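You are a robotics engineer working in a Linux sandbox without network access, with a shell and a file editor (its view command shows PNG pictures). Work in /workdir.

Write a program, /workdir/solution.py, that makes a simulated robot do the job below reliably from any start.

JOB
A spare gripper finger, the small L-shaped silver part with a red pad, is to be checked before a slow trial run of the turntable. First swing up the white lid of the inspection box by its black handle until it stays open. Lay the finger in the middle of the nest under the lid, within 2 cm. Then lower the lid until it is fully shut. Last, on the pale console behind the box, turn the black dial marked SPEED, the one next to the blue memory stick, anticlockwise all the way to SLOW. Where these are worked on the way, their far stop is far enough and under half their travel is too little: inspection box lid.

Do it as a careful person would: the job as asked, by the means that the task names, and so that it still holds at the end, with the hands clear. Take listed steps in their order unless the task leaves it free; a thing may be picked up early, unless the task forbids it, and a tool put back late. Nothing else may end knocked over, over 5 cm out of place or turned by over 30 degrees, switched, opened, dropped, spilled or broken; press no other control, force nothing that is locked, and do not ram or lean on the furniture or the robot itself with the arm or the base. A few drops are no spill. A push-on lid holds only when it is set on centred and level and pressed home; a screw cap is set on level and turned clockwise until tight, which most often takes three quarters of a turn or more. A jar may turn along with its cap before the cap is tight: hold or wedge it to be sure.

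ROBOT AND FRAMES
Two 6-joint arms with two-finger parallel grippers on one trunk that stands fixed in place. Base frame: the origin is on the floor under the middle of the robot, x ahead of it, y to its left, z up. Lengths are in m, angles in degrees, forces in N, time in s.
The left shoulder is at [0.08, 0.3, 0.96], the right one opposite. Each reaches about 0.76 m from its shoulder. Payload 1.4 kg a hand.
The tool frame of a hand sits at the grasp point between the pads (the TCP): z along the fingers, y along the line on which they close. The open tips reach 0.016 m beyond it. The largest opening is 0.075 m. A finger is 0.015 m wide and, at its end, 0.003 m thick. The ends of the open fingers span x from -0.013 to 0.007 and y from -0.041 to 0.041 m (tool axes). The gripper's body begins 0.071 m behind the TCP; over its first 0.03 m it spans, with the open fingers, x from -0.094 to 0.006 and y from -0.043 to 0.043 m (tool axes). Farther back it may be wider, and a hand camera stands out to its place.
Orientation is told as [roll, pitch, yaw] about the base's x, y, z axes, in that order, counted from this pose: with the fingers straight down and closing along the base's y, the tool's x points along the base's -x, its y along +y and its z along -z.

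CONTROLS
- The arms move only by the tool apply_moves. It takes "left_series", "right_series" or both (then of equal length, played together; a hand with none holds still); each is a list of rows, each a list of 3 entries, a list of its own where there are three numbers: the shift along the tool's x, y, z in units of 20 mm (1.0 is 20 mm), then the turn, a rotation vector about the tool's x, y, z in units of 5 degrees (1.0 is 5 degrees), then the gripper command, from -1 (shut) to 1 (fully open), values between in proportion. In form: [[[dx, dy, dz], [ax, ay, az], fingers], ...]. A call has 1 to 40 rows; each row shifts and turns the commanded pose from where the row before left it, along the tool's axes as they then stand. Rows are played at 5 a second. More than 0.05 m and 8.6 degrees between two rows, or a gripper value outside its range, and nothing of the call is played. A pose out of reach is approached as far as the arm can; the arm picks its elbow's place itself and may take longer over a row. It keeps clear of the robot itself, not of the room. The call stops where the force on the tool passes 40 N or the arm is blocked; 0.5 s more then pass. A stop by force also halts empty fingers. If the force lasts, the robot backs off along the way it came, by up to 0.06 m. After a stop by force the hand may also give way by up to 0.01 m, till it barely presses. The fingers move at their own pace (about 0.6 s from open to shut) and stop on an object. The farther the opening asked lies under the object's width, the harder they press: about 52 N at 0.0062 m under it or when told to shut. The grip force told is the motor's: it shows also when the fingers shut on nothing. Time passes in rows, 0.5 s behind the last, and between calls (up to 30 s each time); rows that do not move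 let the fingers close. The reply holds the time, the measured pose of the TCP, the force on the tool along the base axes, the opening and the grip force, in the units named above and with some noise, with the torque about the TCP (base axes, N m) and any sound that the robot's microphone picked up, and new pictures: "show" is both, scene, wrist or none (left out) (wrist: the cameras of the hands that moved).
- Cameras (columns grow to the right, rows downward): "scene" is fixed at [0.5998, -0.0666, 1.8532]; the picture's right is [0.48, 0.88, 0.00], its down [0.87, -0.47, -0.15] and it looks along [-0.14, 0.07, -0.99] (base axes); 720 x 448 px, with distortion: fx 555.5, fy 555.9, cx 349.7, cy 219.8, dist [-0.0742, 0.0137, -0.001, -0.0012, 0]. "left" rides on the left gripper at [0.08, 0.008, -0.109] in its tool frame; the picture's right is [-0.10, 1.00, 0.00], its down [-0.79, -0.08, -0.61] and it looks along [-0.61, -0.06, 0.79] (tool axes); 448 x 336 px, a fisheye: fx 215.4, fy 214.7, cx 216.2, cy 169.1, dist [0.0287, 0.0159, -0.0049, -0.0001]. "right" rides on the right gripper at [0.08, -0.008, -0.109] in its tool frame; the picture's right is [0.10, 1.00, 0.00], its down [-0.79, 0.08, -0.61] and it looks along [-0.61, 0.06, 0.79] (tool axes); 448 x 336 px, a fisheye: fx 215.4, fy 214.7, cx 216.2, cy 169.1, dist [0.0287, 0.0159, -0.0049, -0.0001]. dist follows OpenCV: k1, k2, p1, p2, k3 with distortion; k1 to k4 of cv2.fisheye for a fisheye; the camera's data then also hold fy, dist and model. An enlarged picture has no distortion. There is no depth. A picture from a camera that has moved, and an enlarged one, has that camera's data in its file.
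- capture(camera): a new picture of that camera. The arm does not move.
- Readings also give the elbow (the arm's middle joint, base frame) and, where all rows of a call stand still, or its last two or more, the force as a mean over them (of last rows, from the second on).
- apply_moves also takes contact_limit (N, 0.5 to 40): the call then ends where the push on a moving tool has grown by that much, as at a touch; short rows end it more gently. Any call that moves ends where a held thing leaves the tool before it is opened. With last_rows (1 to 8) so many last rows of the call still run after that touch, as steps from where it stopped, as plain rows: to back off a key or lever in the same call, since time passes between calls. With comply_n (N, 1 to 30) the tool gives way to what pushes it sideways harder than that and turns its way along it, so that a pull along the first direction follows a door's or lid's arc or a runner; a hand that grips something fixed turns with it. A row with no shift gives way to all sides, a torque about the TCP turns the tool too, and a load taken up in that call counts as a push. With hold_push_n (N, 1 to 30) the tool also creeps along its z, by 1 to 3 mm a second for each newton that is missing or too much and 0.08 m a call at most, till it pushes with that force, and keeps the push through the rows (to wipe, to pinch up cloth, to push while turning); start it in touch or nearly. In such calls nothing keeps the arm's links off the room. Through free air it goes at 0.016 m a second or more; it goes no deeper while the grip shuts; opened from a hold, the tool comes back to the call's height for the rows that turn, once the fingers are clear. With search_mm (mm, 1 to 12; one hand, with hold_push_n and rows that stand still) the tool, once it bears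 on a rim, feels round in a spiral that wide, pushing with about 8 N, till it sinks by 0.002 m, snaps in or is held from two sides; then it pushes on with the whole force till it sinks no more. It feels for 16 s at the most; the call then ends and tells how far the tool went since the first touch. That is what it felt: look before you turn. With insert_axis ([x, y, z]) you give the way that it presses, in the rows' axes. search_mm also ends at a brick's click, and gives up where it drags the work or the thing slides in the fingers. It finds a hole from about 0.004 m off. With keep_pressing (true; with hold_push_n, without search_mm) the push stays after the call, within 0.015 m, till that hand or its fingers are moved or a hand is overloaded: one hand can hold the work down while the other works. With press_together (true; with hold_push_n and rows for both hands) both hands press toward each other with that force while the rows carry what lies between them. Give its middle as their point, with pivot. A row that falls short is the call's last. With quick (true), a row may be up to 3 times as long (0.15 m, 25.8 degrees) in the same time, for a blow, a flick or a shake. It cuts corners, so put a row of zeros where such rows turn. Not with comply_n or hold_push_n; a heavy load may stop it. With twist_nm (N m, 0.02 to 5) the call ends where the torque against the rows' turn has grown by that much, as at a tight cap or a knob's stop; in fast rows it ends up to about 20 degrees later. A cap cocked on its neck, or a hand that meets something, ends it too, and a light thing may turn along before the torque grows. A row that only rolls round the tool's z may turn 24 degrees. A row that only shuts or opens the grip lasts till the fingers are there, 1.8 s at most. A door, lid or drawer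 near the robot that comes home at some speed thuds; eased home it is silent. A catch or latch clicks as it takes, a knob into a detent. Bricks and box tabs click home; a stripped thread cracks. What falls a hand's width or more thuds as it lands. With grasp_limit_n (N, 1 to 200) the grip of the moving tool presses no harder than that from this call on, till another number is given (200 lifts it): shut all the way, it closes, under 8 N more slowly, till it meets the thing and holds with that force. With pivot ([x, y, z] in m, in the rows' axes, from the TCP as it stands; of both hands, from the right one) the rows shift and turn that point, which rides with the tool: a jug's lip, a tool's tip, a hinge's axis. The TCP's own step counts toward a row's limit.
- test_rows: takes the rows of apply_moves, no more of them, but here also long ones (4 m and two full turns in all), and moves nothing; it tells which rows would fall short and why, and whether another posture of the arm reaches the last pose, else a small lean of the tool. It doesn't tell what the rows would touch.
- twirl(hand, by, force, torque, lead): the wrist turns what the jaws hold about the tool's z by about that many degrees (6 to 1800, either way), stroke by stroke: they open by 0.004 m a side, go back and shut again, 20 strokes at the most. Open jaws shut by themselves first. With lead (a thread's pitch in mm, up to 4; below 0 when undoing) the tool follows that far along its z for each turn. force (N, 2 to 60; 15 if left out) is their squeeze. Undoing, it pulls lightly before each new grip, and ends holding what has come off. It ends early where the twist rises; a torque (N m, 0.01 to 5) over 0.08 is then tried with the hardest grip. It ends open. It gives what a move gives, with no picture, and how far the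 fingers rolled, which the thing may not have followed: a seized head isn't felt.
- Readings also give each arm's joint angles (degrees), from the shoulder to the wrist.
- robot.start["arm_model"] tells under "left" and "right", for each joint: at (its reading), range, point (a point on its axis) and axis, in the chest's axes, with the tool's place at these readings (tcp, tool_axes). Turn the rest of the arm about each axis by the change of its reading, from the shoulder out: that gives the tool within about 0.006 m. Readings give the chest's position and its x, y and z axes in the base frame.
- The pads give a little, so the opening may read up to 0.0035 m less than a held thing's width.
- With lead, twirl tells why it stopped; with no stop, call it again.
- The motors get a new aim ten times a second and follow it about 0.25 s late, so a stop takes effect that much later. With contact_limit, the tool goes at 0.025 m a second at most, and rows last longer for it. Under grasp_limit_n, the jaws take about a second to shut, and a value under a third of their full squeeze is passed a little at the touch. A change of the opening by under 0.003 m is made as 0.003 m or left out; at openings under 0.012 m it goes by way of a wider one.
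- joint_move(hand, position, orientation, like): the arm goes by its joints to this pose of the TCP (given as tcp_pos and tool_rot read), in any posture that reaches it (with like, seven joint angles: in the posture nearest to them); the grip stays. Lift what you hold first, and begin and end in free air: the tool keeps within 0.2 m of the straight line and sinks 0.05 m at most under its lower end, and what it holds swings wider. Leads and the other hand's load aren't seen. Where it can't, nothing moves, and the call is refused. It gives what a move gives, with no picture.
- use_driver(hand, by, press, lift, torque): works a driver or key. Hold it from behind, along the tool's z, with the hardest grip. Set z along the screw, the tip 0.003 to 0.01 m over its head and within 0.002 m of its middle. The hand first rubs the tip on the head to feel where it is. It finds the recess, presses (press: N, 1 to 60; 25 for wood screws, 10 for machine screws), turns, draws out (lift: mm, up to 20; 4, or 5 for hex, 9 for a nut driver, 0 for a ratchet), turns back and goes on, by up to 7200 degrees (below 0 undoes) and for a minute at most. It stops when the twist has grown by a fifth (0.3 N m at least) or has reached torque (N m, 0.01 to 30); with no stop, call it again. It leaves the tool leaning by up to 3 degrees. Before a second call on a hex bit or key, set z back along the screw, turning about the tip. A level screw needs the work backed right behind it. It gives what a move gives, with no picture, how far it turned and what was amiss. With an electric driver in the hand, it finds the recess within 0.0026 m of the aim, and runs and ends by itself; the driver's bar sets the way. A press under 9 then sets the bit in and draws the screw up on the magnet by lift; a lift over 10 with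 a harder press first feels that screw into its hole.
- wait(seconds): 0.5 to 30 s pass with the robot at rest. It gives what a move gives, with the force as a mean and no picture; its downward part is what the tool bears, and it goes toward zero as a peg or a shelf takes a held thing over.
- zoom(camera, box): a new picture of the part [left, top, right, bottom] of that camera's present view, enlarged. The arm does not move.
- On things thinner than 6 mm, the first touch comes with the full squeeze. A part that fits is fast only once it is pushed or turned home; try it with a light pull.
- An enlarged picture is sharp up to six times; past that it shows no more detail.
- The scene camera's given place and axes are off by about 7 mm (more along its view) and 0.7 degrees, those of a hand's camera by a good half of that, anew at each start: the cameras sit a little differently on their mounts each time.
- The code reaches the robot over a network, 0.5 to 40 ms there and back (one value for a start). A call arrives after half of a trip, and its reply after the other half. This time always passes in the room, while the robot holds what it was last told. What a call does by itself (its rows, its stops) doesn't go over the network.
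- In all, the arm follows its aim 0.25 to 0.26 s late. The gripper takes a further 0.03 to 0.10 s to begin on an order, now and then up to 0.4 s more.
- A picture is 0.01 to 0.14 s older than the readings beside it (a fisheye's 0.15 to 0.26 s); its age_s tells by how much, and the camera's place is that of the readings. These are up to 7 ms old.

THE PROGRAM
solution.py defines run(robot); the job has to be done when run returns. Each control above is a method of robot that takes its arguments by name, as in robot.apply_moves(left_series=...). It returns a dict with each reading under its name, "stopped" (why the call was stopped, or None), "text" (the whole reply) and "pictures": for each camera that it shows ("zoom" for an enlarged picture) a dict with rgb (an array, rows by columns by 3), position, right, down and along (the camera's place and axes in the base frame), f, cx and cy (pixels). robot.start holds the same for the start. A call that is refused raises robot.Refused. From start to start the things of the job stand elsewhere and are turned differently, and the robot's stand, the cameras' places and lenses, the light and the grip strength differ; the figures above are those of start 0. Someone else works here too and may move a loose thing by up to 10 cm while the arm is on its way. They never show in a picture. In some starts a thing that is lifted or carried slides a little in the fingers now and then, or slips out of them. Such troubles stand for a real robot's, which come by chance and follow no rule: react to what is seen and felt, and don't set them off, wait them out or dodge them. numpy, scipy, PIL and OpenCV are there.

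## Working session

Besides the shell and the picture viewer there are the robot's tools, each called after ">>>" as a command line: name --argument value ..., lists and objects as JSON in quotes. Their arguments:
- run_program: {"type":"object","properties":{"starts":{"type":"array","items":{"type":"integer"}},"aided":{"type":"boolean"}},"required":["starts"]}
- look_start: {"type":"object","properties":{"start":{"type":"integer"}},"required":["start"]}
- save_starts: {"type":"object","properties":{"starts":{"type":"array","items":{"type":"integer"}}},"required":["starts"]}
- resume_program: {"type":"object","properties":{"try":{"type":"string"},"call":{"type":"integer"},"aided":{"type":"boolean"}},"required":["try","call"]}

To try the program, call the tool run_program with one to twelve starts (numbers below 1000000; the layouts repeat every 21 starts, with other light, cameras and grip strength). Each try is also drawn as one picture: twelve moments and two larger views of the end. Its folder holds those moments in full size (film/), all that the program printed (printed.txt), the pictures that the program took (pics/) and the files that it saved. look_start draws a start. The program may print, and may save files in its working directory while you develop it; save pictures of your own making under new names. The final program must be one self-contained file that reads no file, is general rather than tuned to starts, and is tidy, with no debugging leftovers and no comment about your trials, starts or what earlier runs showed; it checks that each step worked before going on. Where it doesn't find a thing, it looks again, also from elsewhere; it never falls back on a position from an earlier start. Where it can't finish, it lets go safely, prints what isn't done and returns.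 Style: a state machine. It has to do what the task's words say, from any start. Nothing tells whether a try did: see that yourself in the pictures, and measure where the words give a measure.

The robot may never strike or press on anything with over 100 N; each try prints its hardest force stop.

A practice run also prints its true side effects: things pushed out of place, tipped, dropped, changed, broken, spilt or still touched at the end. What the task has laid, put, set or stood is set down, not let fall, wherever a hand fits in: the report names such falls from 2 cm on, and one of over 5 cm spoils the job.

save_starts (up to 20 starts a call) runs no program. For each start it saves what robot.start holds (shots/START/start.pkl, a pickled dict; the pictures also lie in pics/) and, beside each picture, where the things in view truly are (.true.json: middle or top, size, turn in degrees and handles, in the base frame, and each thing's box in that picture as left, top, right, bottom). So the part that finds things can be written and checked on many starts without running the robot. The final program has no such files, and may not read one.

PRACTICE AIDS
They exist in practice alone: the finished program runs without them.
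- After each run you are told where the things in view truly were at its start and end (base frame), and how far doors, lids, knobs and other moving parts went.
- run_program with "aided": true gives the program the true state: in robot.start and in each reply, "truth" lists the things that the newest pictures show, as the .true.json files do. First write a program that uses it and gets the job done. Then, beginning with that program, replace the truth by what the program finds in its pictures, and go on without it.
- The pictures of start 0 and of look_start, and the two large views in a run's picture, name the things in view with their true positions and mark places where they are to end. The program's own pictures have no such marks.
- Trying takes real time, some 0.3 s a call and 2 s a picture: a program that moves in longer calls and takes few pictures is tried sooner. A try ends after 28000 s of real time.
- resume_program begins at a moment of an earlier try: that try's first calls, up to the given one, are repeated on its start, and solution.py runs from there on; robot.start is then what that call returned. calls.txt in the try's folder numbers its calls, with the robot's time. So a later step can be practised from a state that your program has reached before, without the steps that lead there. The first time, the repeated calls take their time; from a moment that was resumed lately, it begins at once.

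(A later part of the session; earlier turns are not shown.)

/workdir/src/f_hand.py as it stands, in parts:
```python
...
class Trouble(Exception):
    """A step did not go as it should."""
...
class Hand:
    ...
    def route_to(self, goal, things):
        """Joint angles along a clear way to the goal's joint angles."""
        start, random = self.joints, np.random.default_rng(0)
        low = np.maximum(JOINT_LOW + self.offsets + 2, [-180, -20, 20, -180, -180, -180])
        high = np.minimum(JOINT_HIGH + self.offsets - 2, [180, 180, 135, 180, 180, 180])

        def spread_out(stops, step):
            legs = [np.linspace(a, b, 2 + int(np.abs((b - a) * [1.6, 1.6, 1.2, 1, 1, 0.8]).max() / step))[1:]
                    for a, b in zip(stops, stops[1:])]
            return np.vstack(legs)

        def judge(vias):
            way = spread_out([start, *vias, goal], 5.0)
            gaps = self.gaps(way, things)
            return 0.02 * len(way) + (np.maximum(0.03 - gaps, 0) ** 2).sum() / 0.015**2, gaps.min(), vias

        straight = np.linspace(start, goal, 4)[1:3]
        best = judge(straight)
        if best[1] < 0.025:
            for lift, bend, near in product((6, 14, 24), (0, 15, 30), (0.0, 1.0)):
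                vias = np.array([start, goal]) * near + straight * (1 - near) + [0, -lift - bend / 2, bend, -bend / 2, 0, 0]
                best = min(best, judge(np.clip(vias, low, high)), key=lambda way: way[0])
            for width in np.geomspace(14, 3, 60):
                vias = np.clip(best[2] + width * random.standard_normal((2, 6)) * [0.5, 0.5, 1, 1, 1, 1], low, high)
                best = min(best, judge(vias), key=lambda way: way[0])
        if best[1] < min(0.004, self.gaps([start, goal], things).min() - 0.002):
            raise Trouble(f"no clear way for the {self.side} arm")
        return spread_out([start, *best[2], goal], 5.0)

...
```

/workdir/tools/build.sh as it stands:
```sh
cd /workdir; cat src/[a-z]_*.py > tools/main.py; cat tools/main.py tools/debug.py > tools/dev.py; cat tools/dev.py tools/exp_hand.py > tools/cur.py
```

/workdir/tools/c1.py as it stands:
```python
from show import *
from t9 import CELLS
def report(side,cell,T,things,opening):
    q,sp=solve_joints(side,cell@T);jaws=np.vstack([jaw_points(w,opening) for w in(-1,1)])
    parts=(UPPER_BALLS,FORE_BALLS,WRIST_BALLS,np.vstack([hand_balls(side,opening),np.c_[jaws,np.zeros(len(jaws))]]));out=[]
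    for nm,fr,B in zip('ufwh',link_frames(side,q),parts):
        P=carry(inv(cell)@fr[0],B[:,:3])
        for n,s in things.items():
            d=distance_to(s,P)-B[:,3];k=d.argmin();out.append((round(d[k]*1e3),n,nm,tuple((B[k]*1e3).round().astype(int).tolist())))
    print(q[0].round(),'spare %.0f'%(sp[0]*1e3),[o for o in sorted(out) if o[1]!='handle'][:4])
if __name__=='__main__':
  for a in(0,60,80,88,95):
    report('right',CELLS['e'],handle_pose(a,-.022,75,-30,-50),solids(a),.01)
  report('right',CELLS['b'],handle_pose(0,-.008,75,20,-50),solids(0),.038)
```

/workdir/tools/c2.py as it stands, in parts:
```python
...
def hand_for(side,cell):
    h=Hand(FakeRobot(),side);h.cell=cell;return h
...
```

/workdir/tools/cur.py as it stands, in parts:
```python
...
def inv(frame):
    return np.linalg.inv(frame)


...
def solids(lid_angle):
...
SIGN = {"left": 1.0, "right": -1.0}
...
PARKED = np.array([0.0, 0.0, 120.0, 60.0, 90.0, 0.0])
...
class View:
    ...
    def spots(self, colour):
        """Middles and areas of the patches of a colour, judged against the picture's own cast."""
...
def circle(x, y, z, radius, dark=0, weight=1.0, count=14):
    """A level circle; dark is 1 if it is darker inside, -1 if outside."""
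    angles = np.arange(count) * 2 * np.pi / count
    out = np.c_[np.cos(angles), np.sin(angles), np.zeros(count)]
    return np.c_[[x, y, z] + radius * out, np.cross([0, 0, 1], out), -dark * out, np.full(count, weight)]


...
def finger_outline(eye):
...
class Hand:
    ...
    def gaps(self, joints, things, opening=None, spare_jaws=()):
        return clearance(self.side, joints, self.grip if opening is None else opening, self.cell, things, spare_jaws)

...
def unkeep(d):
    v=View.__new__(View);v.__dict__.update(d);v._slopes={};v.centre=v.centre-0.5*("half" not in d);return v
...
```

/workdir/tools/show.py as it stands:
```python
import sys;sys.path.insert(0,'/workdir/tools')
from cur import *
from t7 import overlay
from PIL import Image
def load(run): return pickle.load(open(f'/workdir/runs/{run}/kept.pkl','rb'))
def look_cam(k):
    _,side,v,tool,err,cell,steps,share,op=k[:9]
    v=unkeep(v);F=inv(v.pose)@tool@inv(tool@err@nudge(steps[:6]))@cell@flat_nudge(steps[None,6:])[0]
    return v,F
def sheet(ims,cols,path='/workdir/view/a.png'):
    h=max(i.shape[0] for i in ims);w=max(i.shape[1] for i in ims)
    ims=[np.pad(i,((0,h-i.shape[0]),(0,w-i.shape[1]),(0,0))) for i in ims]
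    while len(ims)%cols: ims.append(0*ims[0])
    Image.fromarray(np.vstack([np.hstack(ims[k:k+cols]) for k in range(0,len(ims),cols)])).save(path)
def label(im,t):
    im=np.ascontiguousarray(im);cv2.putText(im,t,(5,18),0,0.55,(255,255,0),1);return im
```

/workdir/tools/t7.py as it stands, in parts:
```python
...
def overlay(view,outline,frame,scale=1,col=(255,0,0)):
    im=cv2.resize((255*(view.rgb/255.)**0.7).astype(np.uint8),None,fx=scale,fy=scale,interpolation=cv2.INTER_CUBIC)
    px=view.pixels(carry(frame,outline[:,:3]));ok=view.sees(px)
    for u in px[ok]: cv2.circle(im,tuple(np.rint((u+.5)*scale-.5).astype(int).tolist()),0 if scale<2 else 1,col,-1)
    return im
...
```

>>> run_program --starts '[224,301,302,303]'

```text
start 224: the program ran to its end; ended at 301 s after 94 calls; force stops 0; side effects: none; picture: runs/019_start224/film.png
truly, at the start (base frame, m): inspection box lid middle [0.59, 0.116, 0.874], turned to -0.0 degrees (shut 0.0, open 95.0); gripper finger middle [0.735, 0.292, 0.808], turned -90.0 degrees; speed dial middle [0.582, -0.206, 0.872], turned to 50.0 degrees (shut 0.0, open 100.0); check button middle [0.54, 0.203, 0.831], slid to -0.0 (shut 0.0, open 0.003); memory stick middle [0.52, -0.206, 0.89], turned -180.0 degrees; save button middle [0.528, -0.095, 0.863], slid to -0.0 (shut 0.0, open 0.003); reset button middle [0.58, -0.095, 0.863], slid to -0.0 (shut 0.0, open 0.003); socket screw middle [0.722, 0.195, 0.805], turned 68.0 degrees; direction dial middle [0.664, -0.206, 0.872], turned to 0.0 degrees (shut 0.0, open 90.0); socket screw middle [0.728, 0.128, 0.805], turned -112.0 degrees; home button middle [0.632, -0.095, 0.863], slid to -0.0 (shut 0.0, open 0.003); start button middle [0.684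, -0.095, 0.863], slid to -0.0 (shut 0.0, open 0.003); mode dial middle [0.741, -0.206, 0.872], turned to 0.0 degrees (shut 0.0, open 90.0)
truly, at the end (base frame, m): inspection box lid middle [0.59, 0.116, 0.874], turned to -0.0 degrees (shut 0.0, open 95.0); gripper finger middle [0.589, 0.109, 0.832], turned -172.0 degrees; inspection box nest top [0.59, 0.113, 0.824], turned -180.0 degrees; speed dial middle [0.582, -0.206, 0.872], turned to -0.0 degrees (shut 0.0, open 100.0); memory stick middle [0.52, -0.206, 0.89], turned -180.0 degrees; check button middle [0.54, 0.203, 0.831], slid to -0.0 (shut 0.0, open 0.003); save button middle [0.528, -0.095, 0.863], slid to -0.0 (shut 0.0, open 0.003); reset button middle [0.58, -0.095, 0.863], slid to -0.0 (shut 0.0, open 0.003); direction dial middle [0.664, -0.206, 0.872], turned to 0.0 degrees (shut 0.0, open 90.0); home button middle [0.632, -0.095, 0.863], slid to -0.0 (shut 0.0, open 0.003)
truly, parts that move: inspection box lid turns from 0 (shut) to 95 (open) degrees: -0 at the start, -0 to 89.3 on the way, -0 at the end; speed dial turns from 0 (shut) to 100 (open) degrees: 50 at the start, -0 to 50 on the way, -0 at the end; check button slides from 0 (shut) to 3 (open) mm: -0 at the start, -0 to -0 on the way, -0 at the end; save button slides from 0 (shut) to 3 (open) mm: -0 at the start, -0 to -0 on the way, -0 at the end; reset button slides from 0 (shut) to 3 (open) mm: -0 at the start, -0 to -0 on the way, -0 at the end; direction dial turns from 0 (shut) to 90 (open) degrees: 0 at the start, 0 to 0 on the way, 0 at the end; home button slides from 0 (shut) to 3 (open) mm: -0 at the start, -0 to -0 on the way, -0 at the end; start button slides from 0 (shut) to 3 (open) mm: -0 at the start, -0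 to -0 on the way, -0 at the end
Could not pick up the finger: the finger is no longer where it was.

start 301: the program ran to its end; ended at 230 s after 94 calls; force stops 0; side effects: none; picture: runs/019_start301/film.png
truly, at the start (base frame, m): inspection box lid middle [0.64, 0.066, 0.874], turned to -0.0 degrees (shut 0.0, open 95.0); gripper finger middle [0.64, 0.256, 0.808], turned -90.0 degrees; speed dial middle [0.632, -0.256, 0.872], turned to 50.0 degrees (shut 0.0, open 100.0); check button middle [0.59, 0.153, 0.831], slid to -0.0 (shut 0.0, open 0.003); memory stick middle [0.57, -0.256, 0.89], turned -180.0 degrees; save button middle [0.578, -0.145, 0.863], slid to -0.0 (shut 0.0, open 0.003); reset button middle [0.63, -0.145, 0.863], slid to -0.0 (shut 0.0, open 0.003); home button middle [0.682, -0.145, 0.863], slid to -0.0 (shut 0.0, open 0.003); direction dial middle [0.714, -0.256, 0.872], turned to 0.0 degrees (shut 0.0, open 90.0); socket screw middle [0.772, 0.145, 0.805], turned 68.0 degrees
truly, at the end (base frame, m): inspection box lid middle [0.64, -0.041, 0.903], turned to 92.4 degrees (shut 0.0, open 95.0); gripper finger middle [0.64, 0.256, 0.808], turned -90.0 degrees; inspection box nest top [0.64, 0.063, 0.824], turned -180.0 degrees; speed dial middle [0.632, -0.256, 0.872], turned to 50.0 degrees (shut 0.0, open 100.0); memory stick middle [0.57, -0.256, 0.89], turned -180.0 degrees; save button middle [0.578, -0.145, 0.863], slid to -0.0 (shut 0.0, open 0.003); check button middle [0.59, 0.153, 0.831], slid to -0.0 (shut 0.0, open 0.003); reset button middle [0.63, -0.145, 0.863], slid to -0.0 (shut 0.0, open 0.003); home button middle [0.682, -0.145, 0.863], slid to -0.0 (shut 0.0, open 0.003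); direction dial middle [0.714, -0.256, 0.872], turned to 0.0 degrees (shut 0.0, open 90.0)
truly, parts that move: inspection box lid turns from 0 (shut) to 95 (open) degrees: -0 at the start, -0 to 92.4 on the way, 92.4 at the end; speed dial turns from 0 (shut) to 100 (open) degrees: 50 at the start, 50 to 50 on the way, 50 at the end; check button slides from 0 (shut) to 3 (open) mm: -0 at the start, -0 to -0 on the way, -0 at the end; save button slides from 0 (shut) to 3 (open) mm: -0 at the start, -0 to -0 on the way, -0 at the end; reset button slides from 0 (shut) to 3 (open) mm: -0 at the start, -0 to -0 on the way, -0 at the end; home button slides from 0 (shut) to 3 (open) mm: -0 at the start, -0 to -0 on the way, -0 at the end; direction dial turns from 0 (shut) to 90 (open) degrees: 0 at the start, 0 to 0 on the way, 0 at the end; start button slides from 0 (shut) to 3 (open) mm: -0 at the start, -0 to -0 on the way, -0 at the end
Could not swing the lid open: something is in the right hand's way.
Could not pick up the finger: the finger is no longer where it was.
Could not pick up the finger: the jaws missed the finger.
Could not pick up the finger: the jaws missed the finger.
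Could not pick up the finger: the jaws missed the finger.
Could not pick up the finger: the finger is no longer where it was.
Not done: lay the finger in the nest; shut the lid; turn the SPEED dial to SLOW; take the hands clear

start 302: the program ran to its end; ended at 227 s after 83 calls; force stops 0; side effects: none; picture: runs/019_start302/film.png
truly, at the start (base frame, m): inspection box lid middle [0.59, 0.066, 0.874], turned to -0.0 degrees (shut 0.0, open 95.0); gripper finger middle [0.745, 0.294, 0.808], turned -90.0 degrees; speed dial middle [0.582, -0.256, 0.872], turned to 50.0 degrees (shut 0.0, open 100.0); check button middle [0.54, 0.153, 0.831], slid to -0.0 (shut 0.0, open 0.003); memory stick middle [0.52, -0.256, 0.89], turned -180.0 degrees; save button middle [0.528, -0.145, 0.863], slid to -0.0 (shut 0.0, open 0.003); reset button middle [0.58, -0.145, 0.863], slid to -0.0 (shut 0.0, open 0.003); direction dial middle [0.664, -0.256, 0.872], turned to 0.0 degrees (shut 0.0, open 90.0); home button middle [0.632, -0.145, 0.863], slid to -0.0 (shut 0.0, open 0.003); socket screw middle [0.722, 0.145, 0.805], turned 68.0 degrees; socket screw middle [0.728, 0.078, 0.805], turned -112.0 degrees; start button middle [0.684, -0.145, 0.863], slid to -0.0 (shut 0.0, open 0.003); mode dial middle [0.741, -0.256, 0.872], turned to 0.0 degrees (shut 0.0, open 90.0)
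truly, at the end (base frame, m): inspection box lid middle [0.59, 0.066, 0.874], turned to -0.0 degrees (shut 0.0, open 95.0); gripper finger middle [0.592, 0.063, 0.832], turned -172.0 degrees; inspection box nest top [0.59, 0.063, 0.824], turned -180.0 degrees; speed dial middle [0.582, -0.256, 0.872], turned to -0.0 degrees (shut 0.0, open 100.0); memory stick middle [0.52, -0.256, 0.89], turned -180.0 degrees; save button middle [0.528, -0.145, 0.863], slid to -0.0 (shut 0.0, open 0.003); check button middle [0.54, 0.153, 0.831], slid to -0.0 (shut 0.0, open 0.003); reset button middle [0.58, -0.145, 0.863], slid to -0.0 (shut 0.0, open 0.003); direction dial middle [0.664, -0.256, 0.872], turned to 0.0 degrees (shut 0.0, open 90.0); home button middle [0.632, -0.145, 0.863], slid to -0.0 (shut 0.0, open 0.003); start button middle [0.684, -0.145, 0.863], slid to -0.0 (shut 0.0, open 0.003)
truly, parts that move: inspection box lid turns from 0 (shut) to 95 (open) degrees: -0 at the start, -0 to 95 on the way, -0 at the end; speed dial turns from 0 (shut) to 100 (open) degrees: 50 at the start, -0 to 50 on the way, -0 at the end; check button slides from 0 (shut) to 3 (open) mm: -0 at the start, -0 to -0 on the way, -0 at the end; save button slides from 0 (shut) to 3 (open) mm: -0 at the start, -0 to -0 on the way, -0 at the end; reset button slides from 0 (shut) to 3 (open) mm: -0 at the start, -0 to -0 on the way, -0 at the end; direction dial turns from 0 (shut) to 90 (open) degrees: 0 at the start, 0 to 0 on the way, 0 at the end; home button slides from 0 (shut) to 3 (open) mm: -0 at the start, -0 to -0 on the way, -0 at the end; start button slides from 0 (shut) to 3 (open) mm: -0 at the start, -0 to -0 on the way, -0 at the end

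start 303: the program ran to its end; ended at 277 s after 102 calls; force stops 0; side effects: none; picture: runs/019_start303/film.png
truly, at the start (base frame, m): inspection box lid middle [0.59, 0.066, 0.874], turned to -0.0 degrees (shut 0.0, open 95.0); gripper finger middle [0.727, 0.263, 0.808], turned -90.0 degrees; speed dial middle [0.582, -0.256, 0.872], turned to 50.0 degrees (shut 0.0, open 100.0); check button middle [0.54, 0.153, 0.831], slid to -0.0 (shut 0.0, open 0.003); memory stick middle [0.52, -0.256, 0.89], turned -180.0 degrees; save button middle [0.528, -0.145, 0.863], slid to -0.0 (shut 0.0, open 0.003); reset button middle [0.58, -0.145, 0.863], slid to -0.0 (shut 0.0, open 0.003); direction dial middle [0.664, -0.256, 0.872], turned to 0.0 degrees (shut 0.0, open 90.0); home button middle [0.632, -0.145, 0.863], slid to -0.0 (shut 0.0, open 0.003); socket screw middle [0.722, 0.145, 0.805], turned 68.0 degrees; socket screw middle [0.728, 0.078, 0.805], turned -112.0 degrees; start button middle [0.684, -0.145, 0.863], slid to -0.0 (shut 0.0, open 0.003); mode dial middle [0.741, -0.256, 0.872], turned to 0.0 degrees (shut 0.0, open 90.0)
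truly, at the end (base frame, m): inspection box lid middle [0.59, 0.066, 0.874], turned to -0.0 degrees (shut 0.0, open 95.0); gripper finger middle [0.591, 0.063, 0.832], turned -159.0 degrees; inspection box nest top [0.59, 0.063, 0.824], turned -180.0 degrees; speed dial middle [0.582, -0.256, 0.872], turned to -0.0 degrees (shut 0.0, open 100.0); memory stick middle [0.52, -0.256, 0.89], turned -180.0 degrees; save button middle [0.528, -0.145, 0.863], slid to -0.0 (shut 0.0, open 0.003); reset button middle [0.58, -0.145, 0.863], slid to -0.0 (shut 0.0, open 0.003); direction dial middle [0.664, -0.256, 0.872], turned to 0.0 degrees (shut 0.0, open 90.0); home button middle [0.632, -0.145, 0.863], slid to -0.0 (shut 0.0, open 0.003); start button middle [0.684, -0.145, 0.863], slid to -0.0 (shut 0.0, open 0.003); mode dial middle [0.741, -0.256, 0.872], turned to 0.0 degrees (shut 0.0, open 90.0); check button middle [0.54, 0.153, 0.831], slid to -0.0 (shut 0.0, open 0.003); main switch middle [0.815, -0.256, 0.872], turned to 90.0 degrees (shut 0.0, open 90.0); emergency stop knob middle [0.864, -0.144, 0.891], slid to 0.0 (shut 0.0, open 0.008); iron plate middle [0.815, -0.015, 0.816], turned -178.0 degrees; socket screw middle [0.728, 0.078, 0.805], turned -112.0 degrees
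truly, parts that move: inspection box lid turns from 0 (shut) to 95 (open) degrees: -0 at the start, -0 to 95 on the way, -0 at the end; speed dial turns from 0 (shut) to 100 (open) degrees: 50 at the start, -0 to 50 on the way, -0 at the end; check button slides from 0 (shut) to 3 (open) mm: -0 at the start, -0 to -0 on the way, -0 at the end; save button slides from 0 (shut) to 3 (open) mm: -0 at the start, -0 to -0 on the way, -0 at the end; reset button slides from 0 (shut) to 3 (open) mm: -0 at the start, -0 to -0 on the way, -0 at the end; direction dial turns from 0 (shut) to 90 (open) degrees: 0 at the start, 0 to 0 on the way, 0 at the end; home button slides from 0 (shut) to 3 (open) mm: -0 at the start, -0 to -0 on the way, -0 at the end; start button slides from 0 (shut) to 3 (open) mm: -0 at the start, -0 to -0 on the way, -0 at the end
Could not pick up the finger: the finger is no longer where it was.
Could not take the hands clear: no clear way for the right arm.
Could not take the hands clear: no clear way for the right arm.
Could not take the hands clear: no clear way for the right arm.
Could not take the hands clear: no clear way for the right arm.
Could not take the hands clear: no clear way for the right arm.
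Not done: take the hands clear
```

```bash
cd /workdir; cat runs/019_start301/log.txt | cut -c1-260
```

```text
SURVEY 0.0 0.0
  scene share 0.58
OPEN_LID 0.0 0.0
   look right moved [  4.5 -21.3 -16.2] dq [-0.6  0.3  0.8  2.2 -2.3 -5.8] share [0.41, 0.4] mount 0.57
   lid 0.0 share 0.42
  plan right 1.9092883377594214 [  0.01  65.   -20.   -75.  ]
   look right moved [-0.5  0.9 -0.5] dq [-0.5  0.2  0.9  2.4 -2.1 -5.7] share [0.46] mount 0.57
TROUBLE something is in the right hand's way
OPEN_LID 7.8 31.5
   look right moved [-0.5 -1.1 -1.2] dq [-0.5  0.3  0.8  2.7 -1.9 -5.4] share [0.43] mount 0.76
   lid 0.2 share 0.37
  plan right 1.8667991068610061 [  0.01  65.   -20.   -75.  ]
   look right moved [0.3 0.3 2.1] dq [-0.5  0.2  0.7  2.6 -2.1 -5.7] share [0.47] mount 0.76
   at handle t 45.7 at [ 10.4  39.4 917.9] hd 0 pitch 58 aim-tool [-1.  1. -8.] F [-7.6, -6.6, -0.5] T [0.01, -0.03, 0.02] open 0.0381 gf 0.0 []
   handle t 48.6 at [ 10.4  39.9 918. ] hd -0 pitch 58 aim-tool [-1.  1. -8.] F [-5.9, -5.4, -0.1] T [0.07, -0.08, 0.12] open 0.01 gf 21.4 []
   swung 93.0 t 62.1 at [   8.1 -155.5  937.3] hd 2 pitch 11 aim-tool [  1.  -8. -17.] F [0.1, 1.9, 2.9] T [0.01, 0.3, 0.06] open 0.01 gf 20.9 []
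   look right moved [-0.6 -0.1  0.3] dq [-0.6  0.2  0.6  2.7 -2.2 -5.5] share [0.37] mount 0.76
   lid 92.8 share 0.41
FIND_FINGER 7.8 74.8
   tile [0.04 0.22 0.8 ] share 0.72 [ 64.1  93.6 834.9] yaw 180 up -0
TAKE_FINGER 7.8 84.1
   look left moved [ -4.7 -14.2   8.4] dq [ 0.6 -0.3 -0.5 -0.9  0.8 -1.5] share [0.33, 0.32] mount 0.62
  plan left 3.9331899926935843 (0.016, 0.038, 'hd -10 pitch 49', 'hd -50 pitch 49')
   look left moved [-1.6  6.  -1.3] dq [-0.   0.3 -1.1 -1.4  0.3 -2.3] share [0.35] mount 0.62
   close share 0.12 [ 67.5  95.3 833.9] yaw -177 up -0
TROUBLE the finger is no longer where it was
FIND_FINGER 106.9 84.1
   tile [0.06 0.1  0.8 ] share 0.61 [ 25.7  93.6 835.1] yaw -0 up 0
TAKE_FINGER 111.9 84.1
  plan left 2.0335570846814752 (0.016, 0.038, 'hd -0 pitch 46', 'hd -40 pitch 46')
   look left moved [ 0.2 -1.  -0.3] dq [ 0.   0.4 -1.1 -1.6  0.2 -2.2] share [0.38] mount 0.62
   close share 0.62 [ 26.3  93.5 833.6] yaw 1 up -0
   at finger t 129.8 at [ 18.5  93.8 855.8] hd 0 pitch 46 aim-tool [1. 2. 7.] F [3.6, -1.8, -0.7] T [-0.02, 0.0, -0.03] open 0.0381 gf 0.0 []
   gripped t 131.9 at [ 18.6  95.3 855.8] hd 1 pitch 46 aim-tool [1. 1. 7.] F [1.8, 0.9, -0.8] T [-0.02, 0.05, -0.05] open 0.0 gf 37.6 []
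TROUBLE the jaws missed the finger
FIND_FINGER 135.4 84.1
   tile [0.02 0.1  0.8 ] share 0.60 [ 11.6  86.5 855.9] yaw 44 up 0
TAKE_FINGER 140.8 84.1
  plan left 1.4427593750461776 (0.016, 0.038, 'hd -0 pitch 43', 'hd -20 pitch 43')
   look left moved [ 0.3 -0.1  0. ] dq [ 0.   0.4 -1.1 -1.7  0.2 -2.2] share [0.4] mount 0.62
   close share 0.43 [ 10.8  92.4 854.2] yaw -69 up -0
   at finger t 161.5 at [ -4.4  91.8 860.2] hd 0 pitch 43 aim-tool [1. 1. 6.] F [2.7, -0.5, -1.0] T [-0.02, -0.02, 0.02] open 0.0397 gf 0.0 []
   gripped t 163.7 at [ -4.3  92.  861. ] hd 0 pitch 43 aim-tool [1. 1. 6.] F [1.8, -0.8, -1.1] T [0.0, -0.03, 0.0] open 0.0 gf 43.2 []
TROUBLE the jaws missed the finger
FIND_FINGER 167.1 84.1
   tile [0.02 0.1  0.8 ] share 0.56 [ 12.5  93.7 855.8] yaw 61 up 0
TAKE_FINGER 172.8 84.1
  plan left 1.4352724911457697 (0.016, 0.038, 'hd -0 pitch 43', 'hd -20 pitch 43')
   look left moved [-0.2  0.1 -0.1] dq [ 0.   0.4 -1.  -1.7  0.2 -2.3] share [0.37] mount 0.62
   close share 0.49 [ 13.   93.2 855.3] yaw -119 up -0
   at finger t 193.5 at [ -2.4  94.1 861.5] hd 0 pitch 43 aim-tool [-2. -1. -9.] F [0.6, 0.4, 1.4] T [-0.02, 0.06, -0.08] open 0.0394 gf 0.1 []
   gripped t 195.8 at [ -4.2  93.8 857.4] hd 1 pitch 43 aim-tool [-0. -0. -5.] F [-5.8, 2.1, -0.5] T [0.06, -0.07, 0.0] open 0.0 gf 26.1 []
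TROUBLE the jaws missed the finger
FIND_FINGER 199.3 84.1
   tile [0.02 0.1  0.8 ] share 0.61 [ 29.   93.6 834. ] yaw -180 up -0
TAKE_FINGER 205.6 84.1
  plan left 2.1405485800261723 (0.016, 0.038, 'hd -0 pitch 46', 'hd -40 pitch 46')
   look left moved [ 0.4  0.  -0.1] dq [-0.   0.4 -1.  -1.8  0.1 -2.3] share [0.38] mount 0.62
   close share 0.12 [ 20.8  92.4 832.6] yaw 171 up -0
TROUBLE the finger is no longer where it was
```

```bash
cd /workdir; cat runs/019_start303/log.txt | cut -c1-220; cat tools/looks.py
```

```text
SURVEY 0.0 0.0
  scene share 0.56
OPEN_LID 0.0 0.0
   look right moved [-6.9  5.2 14.1] dq [ 0.4 -0.1 -0.7 -3.7 -0.1  0.6] share [0.39, 0.41] mount 0.73
   lid 0.0 share 0.35
  plan right 1.5949154203780422 [  0.01  65.   -20.   -75.  ]
   look right moved [ 0.1 -2.9 -2. ] dq [ 0.   0.2 -0.6 -4.2 -0.5 -0.2] share [0.34] mount 0.73
   at handle t 32.5 at [ 10.   40.5 917.7] hd 0 pitch 58 aim-tool [-1.  3.  7.] F [10.9, 9.6, -0.4] T [-0.08, 0.02, -0.03] open 0.038 gf 0.1 []
   handle t 35.2 at [  9.6  41.3 917.3] hd 1 pitch 58 aim-tool [-1.  2.  8.] F [1.4, 1.1, -0.2] T [0.08, -0.06, -0.13] open 0.0099 gf 20.2 []
   swung 95.6 t 48.7 at [  10.2 -156.4  929.5] hd -3 pitch 12 aim-tool [-2. -7. -8.] F [7.3, 5.5, 0.5] T [-0.2, 0.41, -0.14] open 0.0099 gf 20.2 []
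   look right moved [-0.1  2.4  1.3] dq [-0.1  0.1 -0.6 -4.9 -1.1 -0.3] share [0.42] mount 0.74
   lid 95.0 share 0.51
FIND_FINGER 8.6 64.9
   tile [0.04 0.22 0.8 ] share 0.54 [136.3 196.6 808.1] yaw 0 up 1
TAKE_FINGER 8.6 73.1
   look left moved [ 0.8 -9.5  0.9] dq [ 0.2  0.1 -0.2 -1.5  1.3  0. ] share [0.43, 0.43] mount 0.49
  plan left 2.658906659496467 (0.03, 0.052, 'hd 0 pitch 46', 'hd -70 pitch 46')
   look left moved [ 2.7 -1.8  1.7] dq [ 0.5  0.  -0.2 -1.8  1.6  0.8] share [0.34] mount 0.49
   close share 0.45 [137.3 196.5 808.6] yaw -0 up 1
   at finger t 98.9 at [107.2 196.6 819.7] hd -0 pitch 46 aim-tool [ 3.  1. 10.] F [-2.5, -0.5, -2.2] T [0.0, -0.01, -0.02] open 0.052 gf 0.1 []
   gripped t 100.8 at [108.2 195.6 821.2] hd -0 pitch 46 aim-tool [2. 2. 8.] F [5.5, 0.0, -0.3] T [0.01, 0.01, 0.02] open 0.0291 gf 25.6 []
LAY_FINGER 100.8 73.1
   lifted t 101.9 at [106.4 195.  830.8] hd -1 pitch 46 aim-tool [ 2.  1. 10.] F [-0.1, 0.1, -3.2] T [0.06, -0.07, -0.01] open 0.0291 gf 26.4 []
   carried t 106.2 at [ -9.6  29.1 864.2] hd -70 pitch 46 aim-tool [-2. -2. -6.] F [-13.6, 1.9, -0.8] T [0.07, -0.09, 0.05] open 0.0291 gf 26.6 []
   look left moved [-2.8  1.   0.1] dq [ 0.5 -0.4  0.4 -1.8  1.8  0.9] share [0.35] mount 0.49
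   down t 112.6 at [-10.4  28.  844.6] hd -70 pitch 46 aim-tool [ -3.  -0. -12.] F [0.7, 0.2, 2.1] T [0.02, 0.07, -0.03] open 0.0291 gf 25.9 []
FIND_FINGER 115.7 73.1
   tile [0.  0.  0.8] share 0.57 [ 34.   85.1 835. ] yaw 2 up -0
TAKE_FINGER 120.0 73.1
  plan left 1.3082640649934818 (0.016, 0.038, 'hd 0 pitch 40', 'hd -50 pitch 40')
   look left moved [ 1.  -1.6 -0.4] dq [ 0.7 -0.3  0.4 -2.2  1.8  1.3] share [0.42] mount 0.49
   close share 0.17 [ 33.2  90.8 834.6] yaw 7 up -0
TROUBLE the finger is no longer where it was
FIND_FINGER 135.3 73.1
   tile [0.04 0.08 0.8 ] share 0.54 [  0.9  -3.7 831.8] yaw -70 up 1
SHUT_LID 139.6 73.1
   look right moved [-0.4 -0.3 -0.3] dq [-0.1  0.2 -0.6 -4.9 -1.1 -0.3] share [0.41] mount 0.78
   lid 94.9 share 0.49
  plan right 1.594915420378051 [  0.01  65.   -20.   -75.  ]
   look right moved [-2.3 -1.6  4.4] dq [-0.3 -0.7  0.3 -5.5 -1.3 -0.1] share [0.38] mount 0.78
   at handle t 173.0 at [  10.6 -157.2  935.4] hd -0 pitch 14 aim-tool [-1.  1.  7.] F [2.4, -0.2, -2.6] T [0.03, 0.02, 0.02] open 0.038 gf 0.0 []
   handle t 175.9 at [  11.7 -157.7  937.1] hd -0 pitch 14 aim-tool [-2.  2.  5.] F [3.2, 0.6, -0.6] T [0.03, -0.04, 0.05] open 0.0099 gf 21.7 []
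   swung -0.2 t 189.3 at [ 14.6  42.2 923. ] hd 0 pitch 60 aim-tool [ -7.   2. -17.] F [-3.4, -4.7, 0.1] T [-0.11, 0.14, 0.01] open 0.0099 gf 21.7 []
   look right moved [-1.3 -1.5 -5.3] dq [-0.2 -0.4  0.7 -5.3 -1.  -0.2] share [0.43] mount 0.78
   lid 0.3 share 0.43
TURN_DIAL 139.6 197.7
   look right moved [1.7 1.3 1.7] dq [-0.2 -0.5  0.6 -5.7 -1.2 -0.1] share [0.43] mount 0.78
   dial 49.4 share 0.32
  plan right 1.854180466379207 [44.35199925 25.         30.         15.          0.        ]
   look right moved [-2.7 -0.6 -1.1] dq [-0.3 -0.3  0.4 -5.3 -1.2  0.1] share [0.38] mount 0.78
   at dial t 235.0 at [ -10.  -318.1  889.8] hd -84 pitch 25 aim-tool [ 1.  3. -6.] F [-3.9, -0.5, 0.8] T [-0.02, 0.04, 0.0] open 0.0273 gf 0.1 []
   gripped t 236.9 at [  -8.6 -316.   888.7] hd -84 pitch 25 aim-tool [-1.  0. -4.] F [-1.0, -0.2, 0.6] T [-0.07, 0.27, -0.06] open 0.0135 gf 15.2 []
   turned t 241.4 at [ -14.7 -318.1  888.9] hd -38 pitch 30 aim-tool [4. 1. 6.] F [0.7, 1.2, -0.6] T [-0.06, 0.02, -0.79] open 0.0099 gf 32.2 ['heard: click']
   look right moved [2.4 0.8 0.7] dq [-0.3 -0.2  0.2 -5.7 -1.1 -0.3] share [0.45] mount 0.78
   dial 0.4 share 0.36
CLEAR 139.6 257.1
TROUBLE no clear way for the right arm
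CLEAR 139.6 265.1
TROUBLE no clear way for the right arm
CLEAR 139.6 269.0
TROUBLE no clear way for the right arm
CLEAR 139.6 271.8
TROUBLE no clear way for the right arm
CLEAR 139.6 274.4
TROUBLE no clear way for the right arm
from show import *
ims=[]
for arg in sys.argv[1:]:
    run,sel=arg.split(':');sel=[int(a) for a in sel.split(',')]
    L=[k for k in load(run) if k[0]=='look']
    for n in sel:
        k=L[n];ims.append(label(overlay(unkeep(k[2]),k[11],k[9],2)[:480],'%s %d %s %.2f'%(run,n,k[1],k[7])))
sheet(ims,2)
```

```bash
cd /workdir; cat tools/show.py; cat tools/f1.py | head -60
```

```text
import sys;sys.path.insert(0,'/workdir/tools')
from cur import *
from t7 import overlay
from PIL import Image
def load(run): return pickle.load(open(f'/workdir/runs/{run}/kept.pkl','rb'))
def look_cam(k):
    _,side,v,tool,err,cell,steps,share,op=k[:9]
    v=unkeep(v);F=inv(v.pose)@tool@inv(tool@err@nudge(steps[:6]))@cell@flat_nudge(steps[None,6:])[0]
    return v,F
def sheet(ims,cols,path='/workdir/view/a.png'):
    h=max(i.shape[0] for i in ims);w=max(i.shape[1] for i in ims)
    ims=[np.pad(i,((0,h-i.shape[0]),(0,w-i.shape[1]),(0,0))) for i in ims]
    while len(ims)%cols: ims.append(0*ims[0])
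    Image.fromarray(np.vstack([np.hstack(ims[k:k+cols]) for k in range(0,len(ims),cols)])).save(path)
def label(im,t):
    im=np.ascontiguousarray(im);cv2.putText(im,t,(5,18),0,0.55,(255,255,0),1);return im
from show import *
np.set_printoptions(suppress=True,linewidth=200,precision=1)
ims=[]
for run in ['012_start4']+['013_start%d'%s for s in(105,112,115,119,122)]:
    n=0
    for k in load(run):
        if k[0] in('close','tile') and k[3] is not None:
            v=unkeep(k[1]);f,sh=fit_finger(v,k[2],k[3],(.004,.004,.08));F=inv(k[2])@f
            print(run,k[0],'old %.2f new %.2f'%(k[4],sh),desc_finger(f))
            if n<3:
                c=v.pixels(F[:3,3]);im=overlay(v,finger_outline(inv(F)[:3,3]),F,2);x,y=np.clip(2*c-190,0,np.array(im.shape[1::-1])-380).astype(int)
                ims.append(label(im[y:y+380,x:x+380],'%s %.2f'%(run[9:],sh)));n+=1
sheet(ims,5)
```

```bash
cd /workdir/tools; cat > f2.py <<'E'
from show import *
ims=[]
for arg in sys.argv[1:]:
    run,sel=arg.split(':');sel=[int(a) for a in sel.split(',')]
    L=[k for k in load(run) if k[0] in('tile','close')]
    for n in sel:
        k=L[n];v=unkeep(k[1])
        if k[3] is None: im=v.rgb.copy()
        else:
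            F=inv(k[2])@k[3];im=overlay(v,finger_outline(inv(F)[:3,3]),F,1)
        im=np.ascontiguousarray(im)
        for m,a in zip(*v.spots('red')): cv2.circle(im,tuple(int(x) for x in m),int(4+a**.5),(0,255,255),1)
        ims.append(label(im,'%s %d %s %.2f'%(run,n,k[0],k[4])))
sheet(ims,2)
E
export OMP_NUM_THREADS=1 OPENBLAS_NUM_THREADS=1; timeout 200 python f2.py 019_start301:0,2,3 019_start303:2
```

```text
(no output)
```

View /workdir/view/a.png

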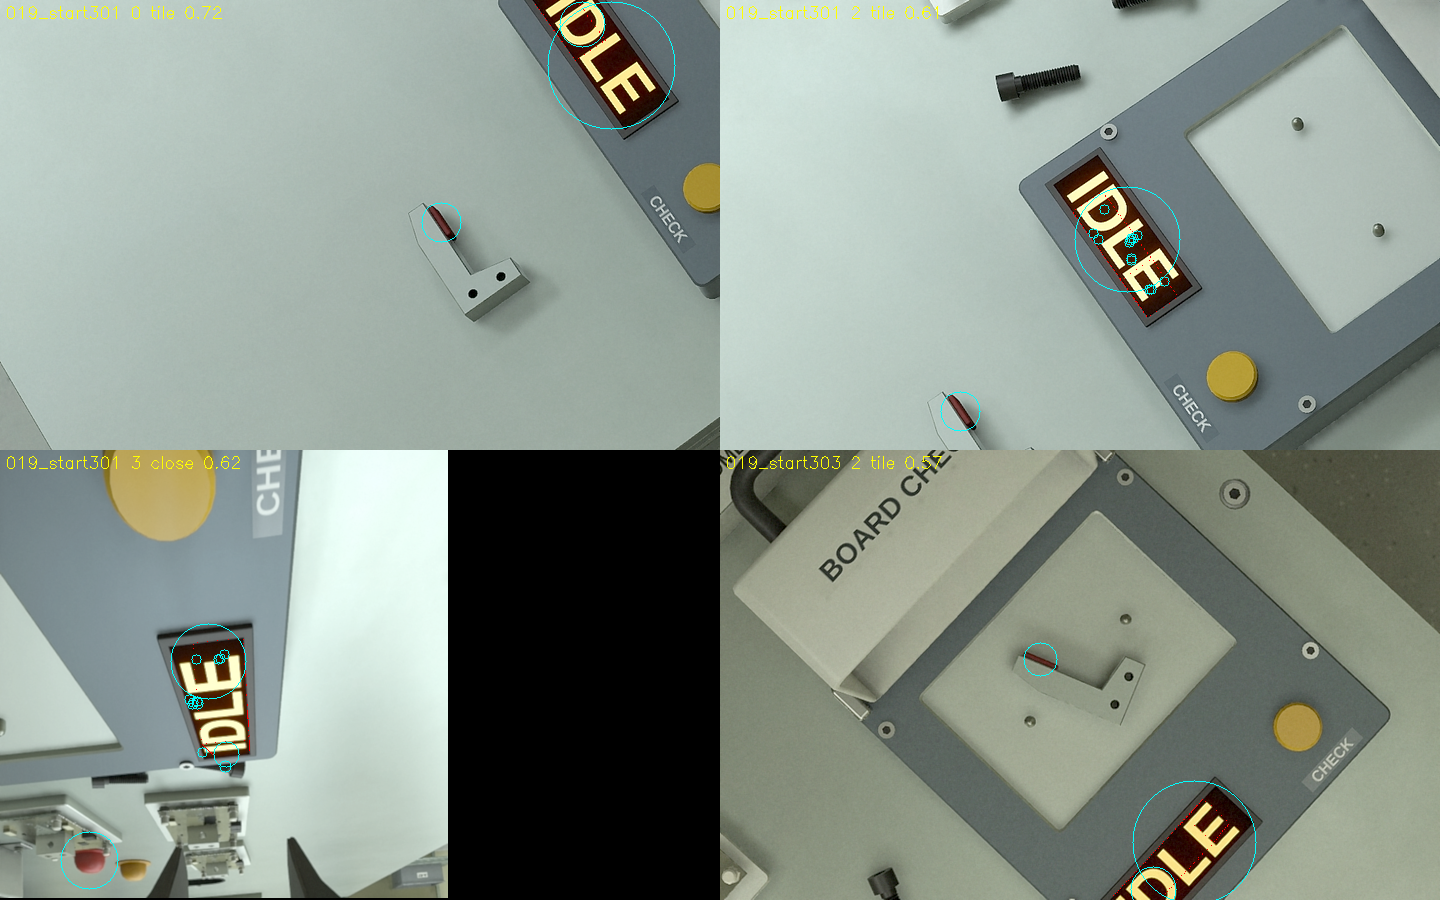

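```bash
cd /workdir/tools; cat c2.py | head -30; cat t9.py | head -20; sed -n 1,25p ../runs/019_start301/calls.txt
```

```text
from c1 import *
import time
class FakeRobot:
    start=pickle.load(open('/workdir/shots/4/start.pkl','rb'))
def hand_for(side,cell):
    h=Hand(FakeRobot(),side);h.cell=cell;return h
def plan(hand):
    holds = grid((-0.02,-0.01,0.0,0.01), range(15, 86, 5), range(-30, 41, 10), range(-95, -24, 10))
    along, pitch, lean_shut, lean_open = holds
    steps = [(0, 0.05), (0, 0), (30, 0), (60, 0), (LID_TRAVEL, 0), (LID_TRAVEL, 0.05)]
    paths = np.stack([handle_pose(angle, *holds, back) for angle, back in steps], axis=1)
    over=(0.04+along)/np.tan(np.radians(pitch))-0.010
    askew=np.maximum(np.abs(lean_shut),np.abs(lean_open+95))
    costs = (pitch/70)**2+(askew/60)**2+np.clip(1-over/0.012,0,1.5)*(askew/15)**2+(along/0.03)**2
    stages = [(solids(angle), HANDLE_OPENING if angle in (0, LID_TRAVEL) else 0.01, ("handle",)) for angle, _ in steps]
    index, cost = hand.choose(paths, costs[:, 0], stages, 0.014)
    return (None if index is None else holds[:, index, 0]), cost
if __name__=='__main__':
  for n,cell in CELLS.items():
    for side in SIGN:
        t=time.time();hold,cost=plan(hand_for(side,cell));print(n,side,hold,round(cost,2),round(time.time()-t,1))
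        if cost<4:
            for a in(0,95): report(side,cell,handle_pose(a,*hold),solids(a),.038)
import sys;sys.path.insert(0,'/workdir/tools')
from cur import *
np.set_printoptions(suppress=True,linewidth=200)
CELLS={'a':pose([.59,.016,0]),'b':pose([.59,.066,0]),'c':pose([.59,.116,0]),'d':pose([.64,.066,0]),'e':pose([.64,.116,0]),'f':pose([.37,.535,0],rot('z',45))}
if __name__=='__main__':
  A=np.linspace(0,95,5)
  for n,cell in CELLS.items():
    for side in SIGN:
        P=np.array(list(product((-0.025,-0.01,0.005),range(10,80,5),range(-30,61,10),range(-60,1,10),(-15,0,15))),float)
        slack=np.full(len(P),9.);Q=[]
        for a in A:
            lam=P[:,2]+(P[:,3]-P[:,2])*a/95
            R=rot('x',-lam[:,None])@rot('z',P[:,4:5])@rot('y',-P[:,1:2])@DOWN
            p=carry(lid_frame(a),HANDLE+P[:,:1]*[1,0,0])
            q,s=solve_joints(side,cell@pose(p,R));slack=np.minimum(slack,s);Q.append(q)
        ok=np.where(slack>0.012)[0];gap=np.full(len(ok),9.)
        if not len(ok): print(n,side,'none');continue
        for a,q in zip(A,Q):
            S=solids(a);S={k:S[k] for k in('bench','lid','handle','console','base','stick','right post','left post','buttons')}
            gap=np.minimum(gap,clearance(side,q[ok],0.03,cell,S,('handle',)))
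1 7.8 s apply_moves
2 13.6 s apply_moves
3 14.7 s wait
4 14.7 s capture
5 21.4 s apply_moves
6 22.5 s wait
7 22.5 s capture
8 25.0 s apply_moves
9 26.3 s apply_moves
10 27.3 s apply_moves
11 28.2 s apply_moves
12 29.2 s apply_moves
13 29.9 s apply_moves
14 31.5 s apply_moves
15 35.0 s apply_moves
16 36.0 s wait
17 36.0 s capture
18 40.0 s apply_moves
19 41.1 s wait
20 41.1 s capture
21 43.4 s apply_moves
22 44.7 s apply_moves
23 45.7 s apply_moves
24 48.6 s apply_moves
25 57.2 s apply_moves
```

View /workdir/runs/019_start303/film.png

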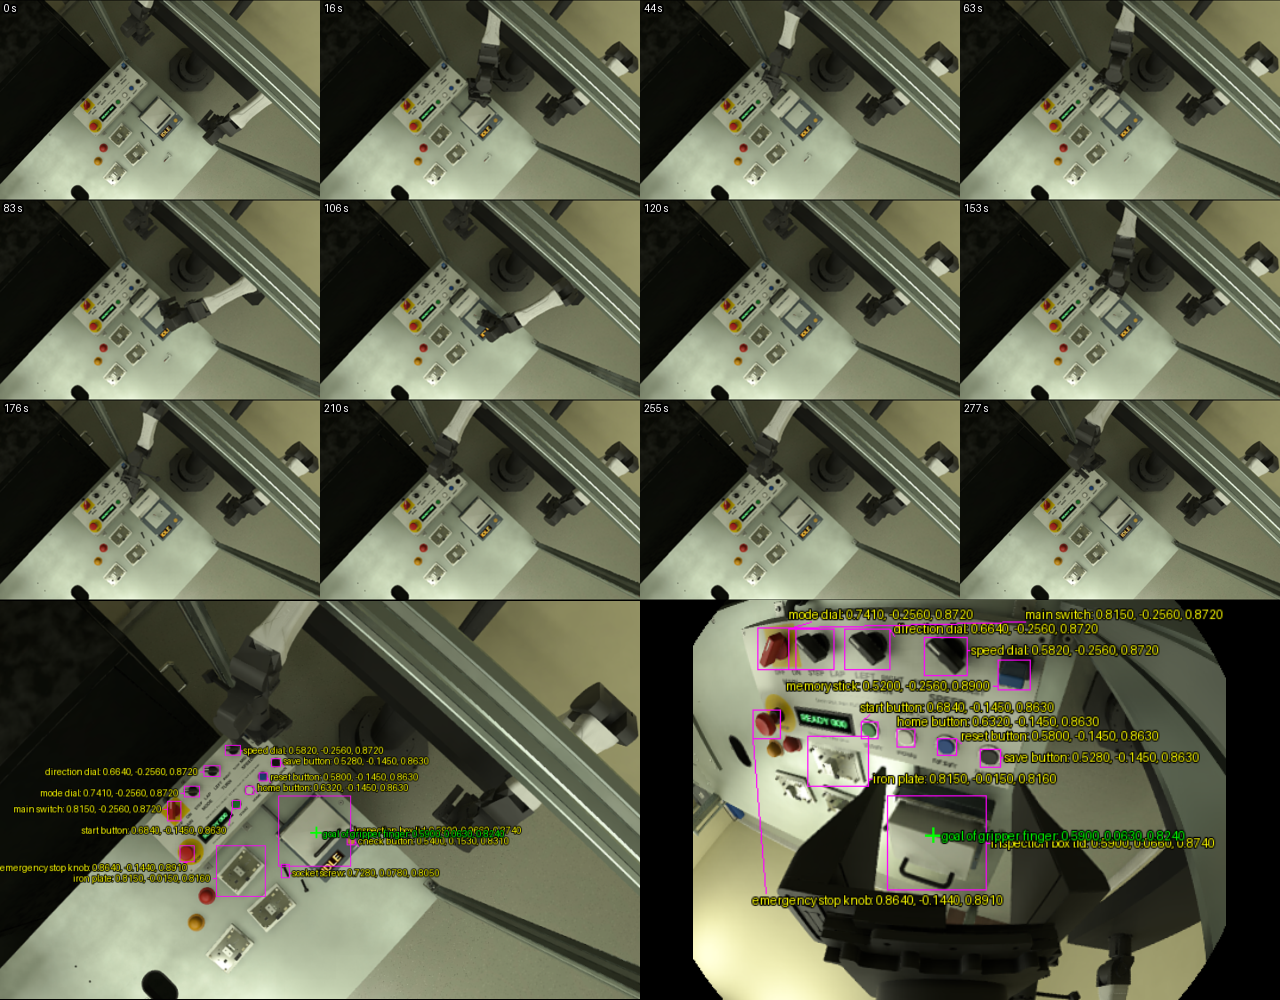

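```bash
cd /workdir/tools; cat > r1.py <<'E'
from show import *
from c2 import hand_for
import time
np.set_printoptions(suppress=True,linewidth=200,precision=3)
L=[k for k in load('019_start303') if k[0]=='look']
k=L[-1];h=hand_for('right',k[5]);h.reading=k[4].copy();print(k[4],k[5][:3,3])
things=solids(0)
way=np.linspace(h.joints,PARKED,20)
for name,s in things.items():
    g=h.gaps(way,{name:s})
    if g.min()<0.02: print(name,g)
E
export OMP_NUM_THREADS=1 OPENBLAS_NUM_THREADS=1; timeout 200 python r1.py
```

```text
[ 11.319  45.2    51.04   64.443  83.694 -77.563] [ 0.615  0.067 -0.   ]
right post [ 0.015 -0.003 -0.013 -0.02  -0.015 -0.006 -0.004 -0.011 -0.016 -0.018 -0.011 -0.009 -0.011 -0.009  0.002  0.013  0.026  0.039  0.052  0.066]
stick [0.028 0.022 0.021 0.03  0.021 0.019 0.022 0.034 0.05  0.064 0.076 0.085 0.09  0.097 0.107 0.119 0.118 0.101 0.085 0.069]
```

```bash
cd /workdir; python - <<'E'
import re
p='src/f_hand.py';s=open(p).read()
old=s[s.index("        straight = np.linspace(start, goal, 4)[1:3]"):s.index("        return spread_out([start, *best[2], goal], 5.0)")]
new='''        straight, at_ends = np.linspace(start, goal, 4)[1:3], self.gaps([start, goal], things).min()
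        best = judge(straight)
        if best[1] < 0.025:
            detours = [judge(np.clip(np.array([start, goal]) * near + straight * (1 - near)
                                     + [swing, -lift - bend / 2, bend, -bend / 2, 0, 0], low, high))
                       for swing, lift, bend, near in product((-16, 0, 16), (4, 16), (0, 25), (0.0, 1.0))]
            for detour in sorted([best] + detours, key=lambda way: way[0])[:6]:
                for width in np.geomspace(12, 3, 60):
                    vias = detour[2] + width * random.standard_normal((2, 6)) * [0.7, 0.5, 1, 1, 1, 1]
                    detour = min(detour, judge(np.clip(vias, low, high)), key=lambda way: way[0])
                best = min(best, detour, key=lambda way: way[0])
                if best[1] > min(0.012, at_ends - 0.002):
                    break
        if best[1] < min(0.004, at_ends - 0.002):
            raise Trouble(f"no clear way for the {self.side} arm")
'''
s=s.replace(old,new);open(p,'w').write(s)
E
sh tools/build.sh; cd tools; cat > r2.py <<'E'
from show import *
from c2 import hand_for
import time,glob,os
np.set_printoptions(suppress=True,linewidth=200,precision=3)
rng=np.random.default_rng(0)
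runs=sorted(os.path.basename(os.path.dirname(p)) for p in glob.glob('/workdir/runs/01[6-9]*/kept.pkl'))
for run in runs:
  K=[k for k in load(run) if k[0]=='look']
  out=[]
  for side in SIGN:
    L=[k for k in K if k[1]==side]
    for k in L[-3:]:
        h=hand_for(side,k[5]);h.reading=k[4].copy()
        things=solids(0)
        if h.gaps([h.joints],things)[0]<0: continue
        t=time.time()
        try: w=h.route_to(PARKED,things);g=h.gaps(w,things).min()
        except Trouble: w=[];g=-1
        out.append('%s %d/%d n%d %.1fs'%(side[0],1000*g,1000*h.gaps([h.joints],things)[0],len(w),time.time()-t))
  print(run,out,flush=True)
E
export OMP_NUM_THREADS=1 OPENBLAS_NUM_THREADS=1; timeout 500 python r2.py
```

```text
016_start206 ['l 28/48 n18 0.0s', 'l 31/7 n26 1.8s', 'l 26/50 n18 0.0s']
016_start210 ['l 29/5 n23 1.6s', 'l 45/46 n19 1.4s', 'r 41/45 n17 1.3s', 'r 30/2 n33 1.8s', 'r 42/45 n17 1.1s']
016_start213 ['l 31/3 n24 1.2s', 'l 36/32 n12 0.0s', 'r 35/46 n23 0.9s', 'r 27/3 n39 1.3s', 'r 35/48 n23 1.1s']
016_start215 ['l 32/4 n25 1.2s', 'l 51/48 n21 0.0s', 'r 25/17 n26 0.9s', 'r 21/0 n34 1.0s', 'r 25/18 n23 0.9s']
016_start224 ['l 55/55 n15 0.0s', 'l 45/53 n21 0.0s', 'r 29/16 n30 1.2s', 'r 28/19 n30 1.5s']
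016_start226 ['l 69/88 n18 0.0s', 'l 46/43 n18 0.0s', 'r 43/41 n20 1.0s', 'r 33/42 n20 0.8s']
017_start224 ['l 40/3 n15 0.6s', 'l 44/51 n21 0.0s', 'r 31/61 n27 0.9s', 'r 29/42 n28 1.1s', 'r 30/102 n27 1.3s']
018_start218 ['l 33/36 n18 0.0s', 'l 30/15 n26 1.3s']
019_start224 ['l 29/8 n25 1.0s', 'l 39/45 n21 0.0s', 'r 28/19 n30 1.2s', 'r 30/18 n32 1.0s']
019_start301 ['l 21/1 n29 0.8s', 'r 51/48 n21 1.1s', 'r 34/44 n22 1.1s', 'r 51/116 n20 1.1s']
019_start302 ['l 36/3 n22 1.3s', 'l 48/58 n21 0.0s', 'r 37/47 n19 1.0s', 'r 37/47 n19 1.0s']
019_start303 ['l 54/56 n21 0.0s', 'r 31/17 n26 1.2s', 'r 32/15 n30 1.6s']
```

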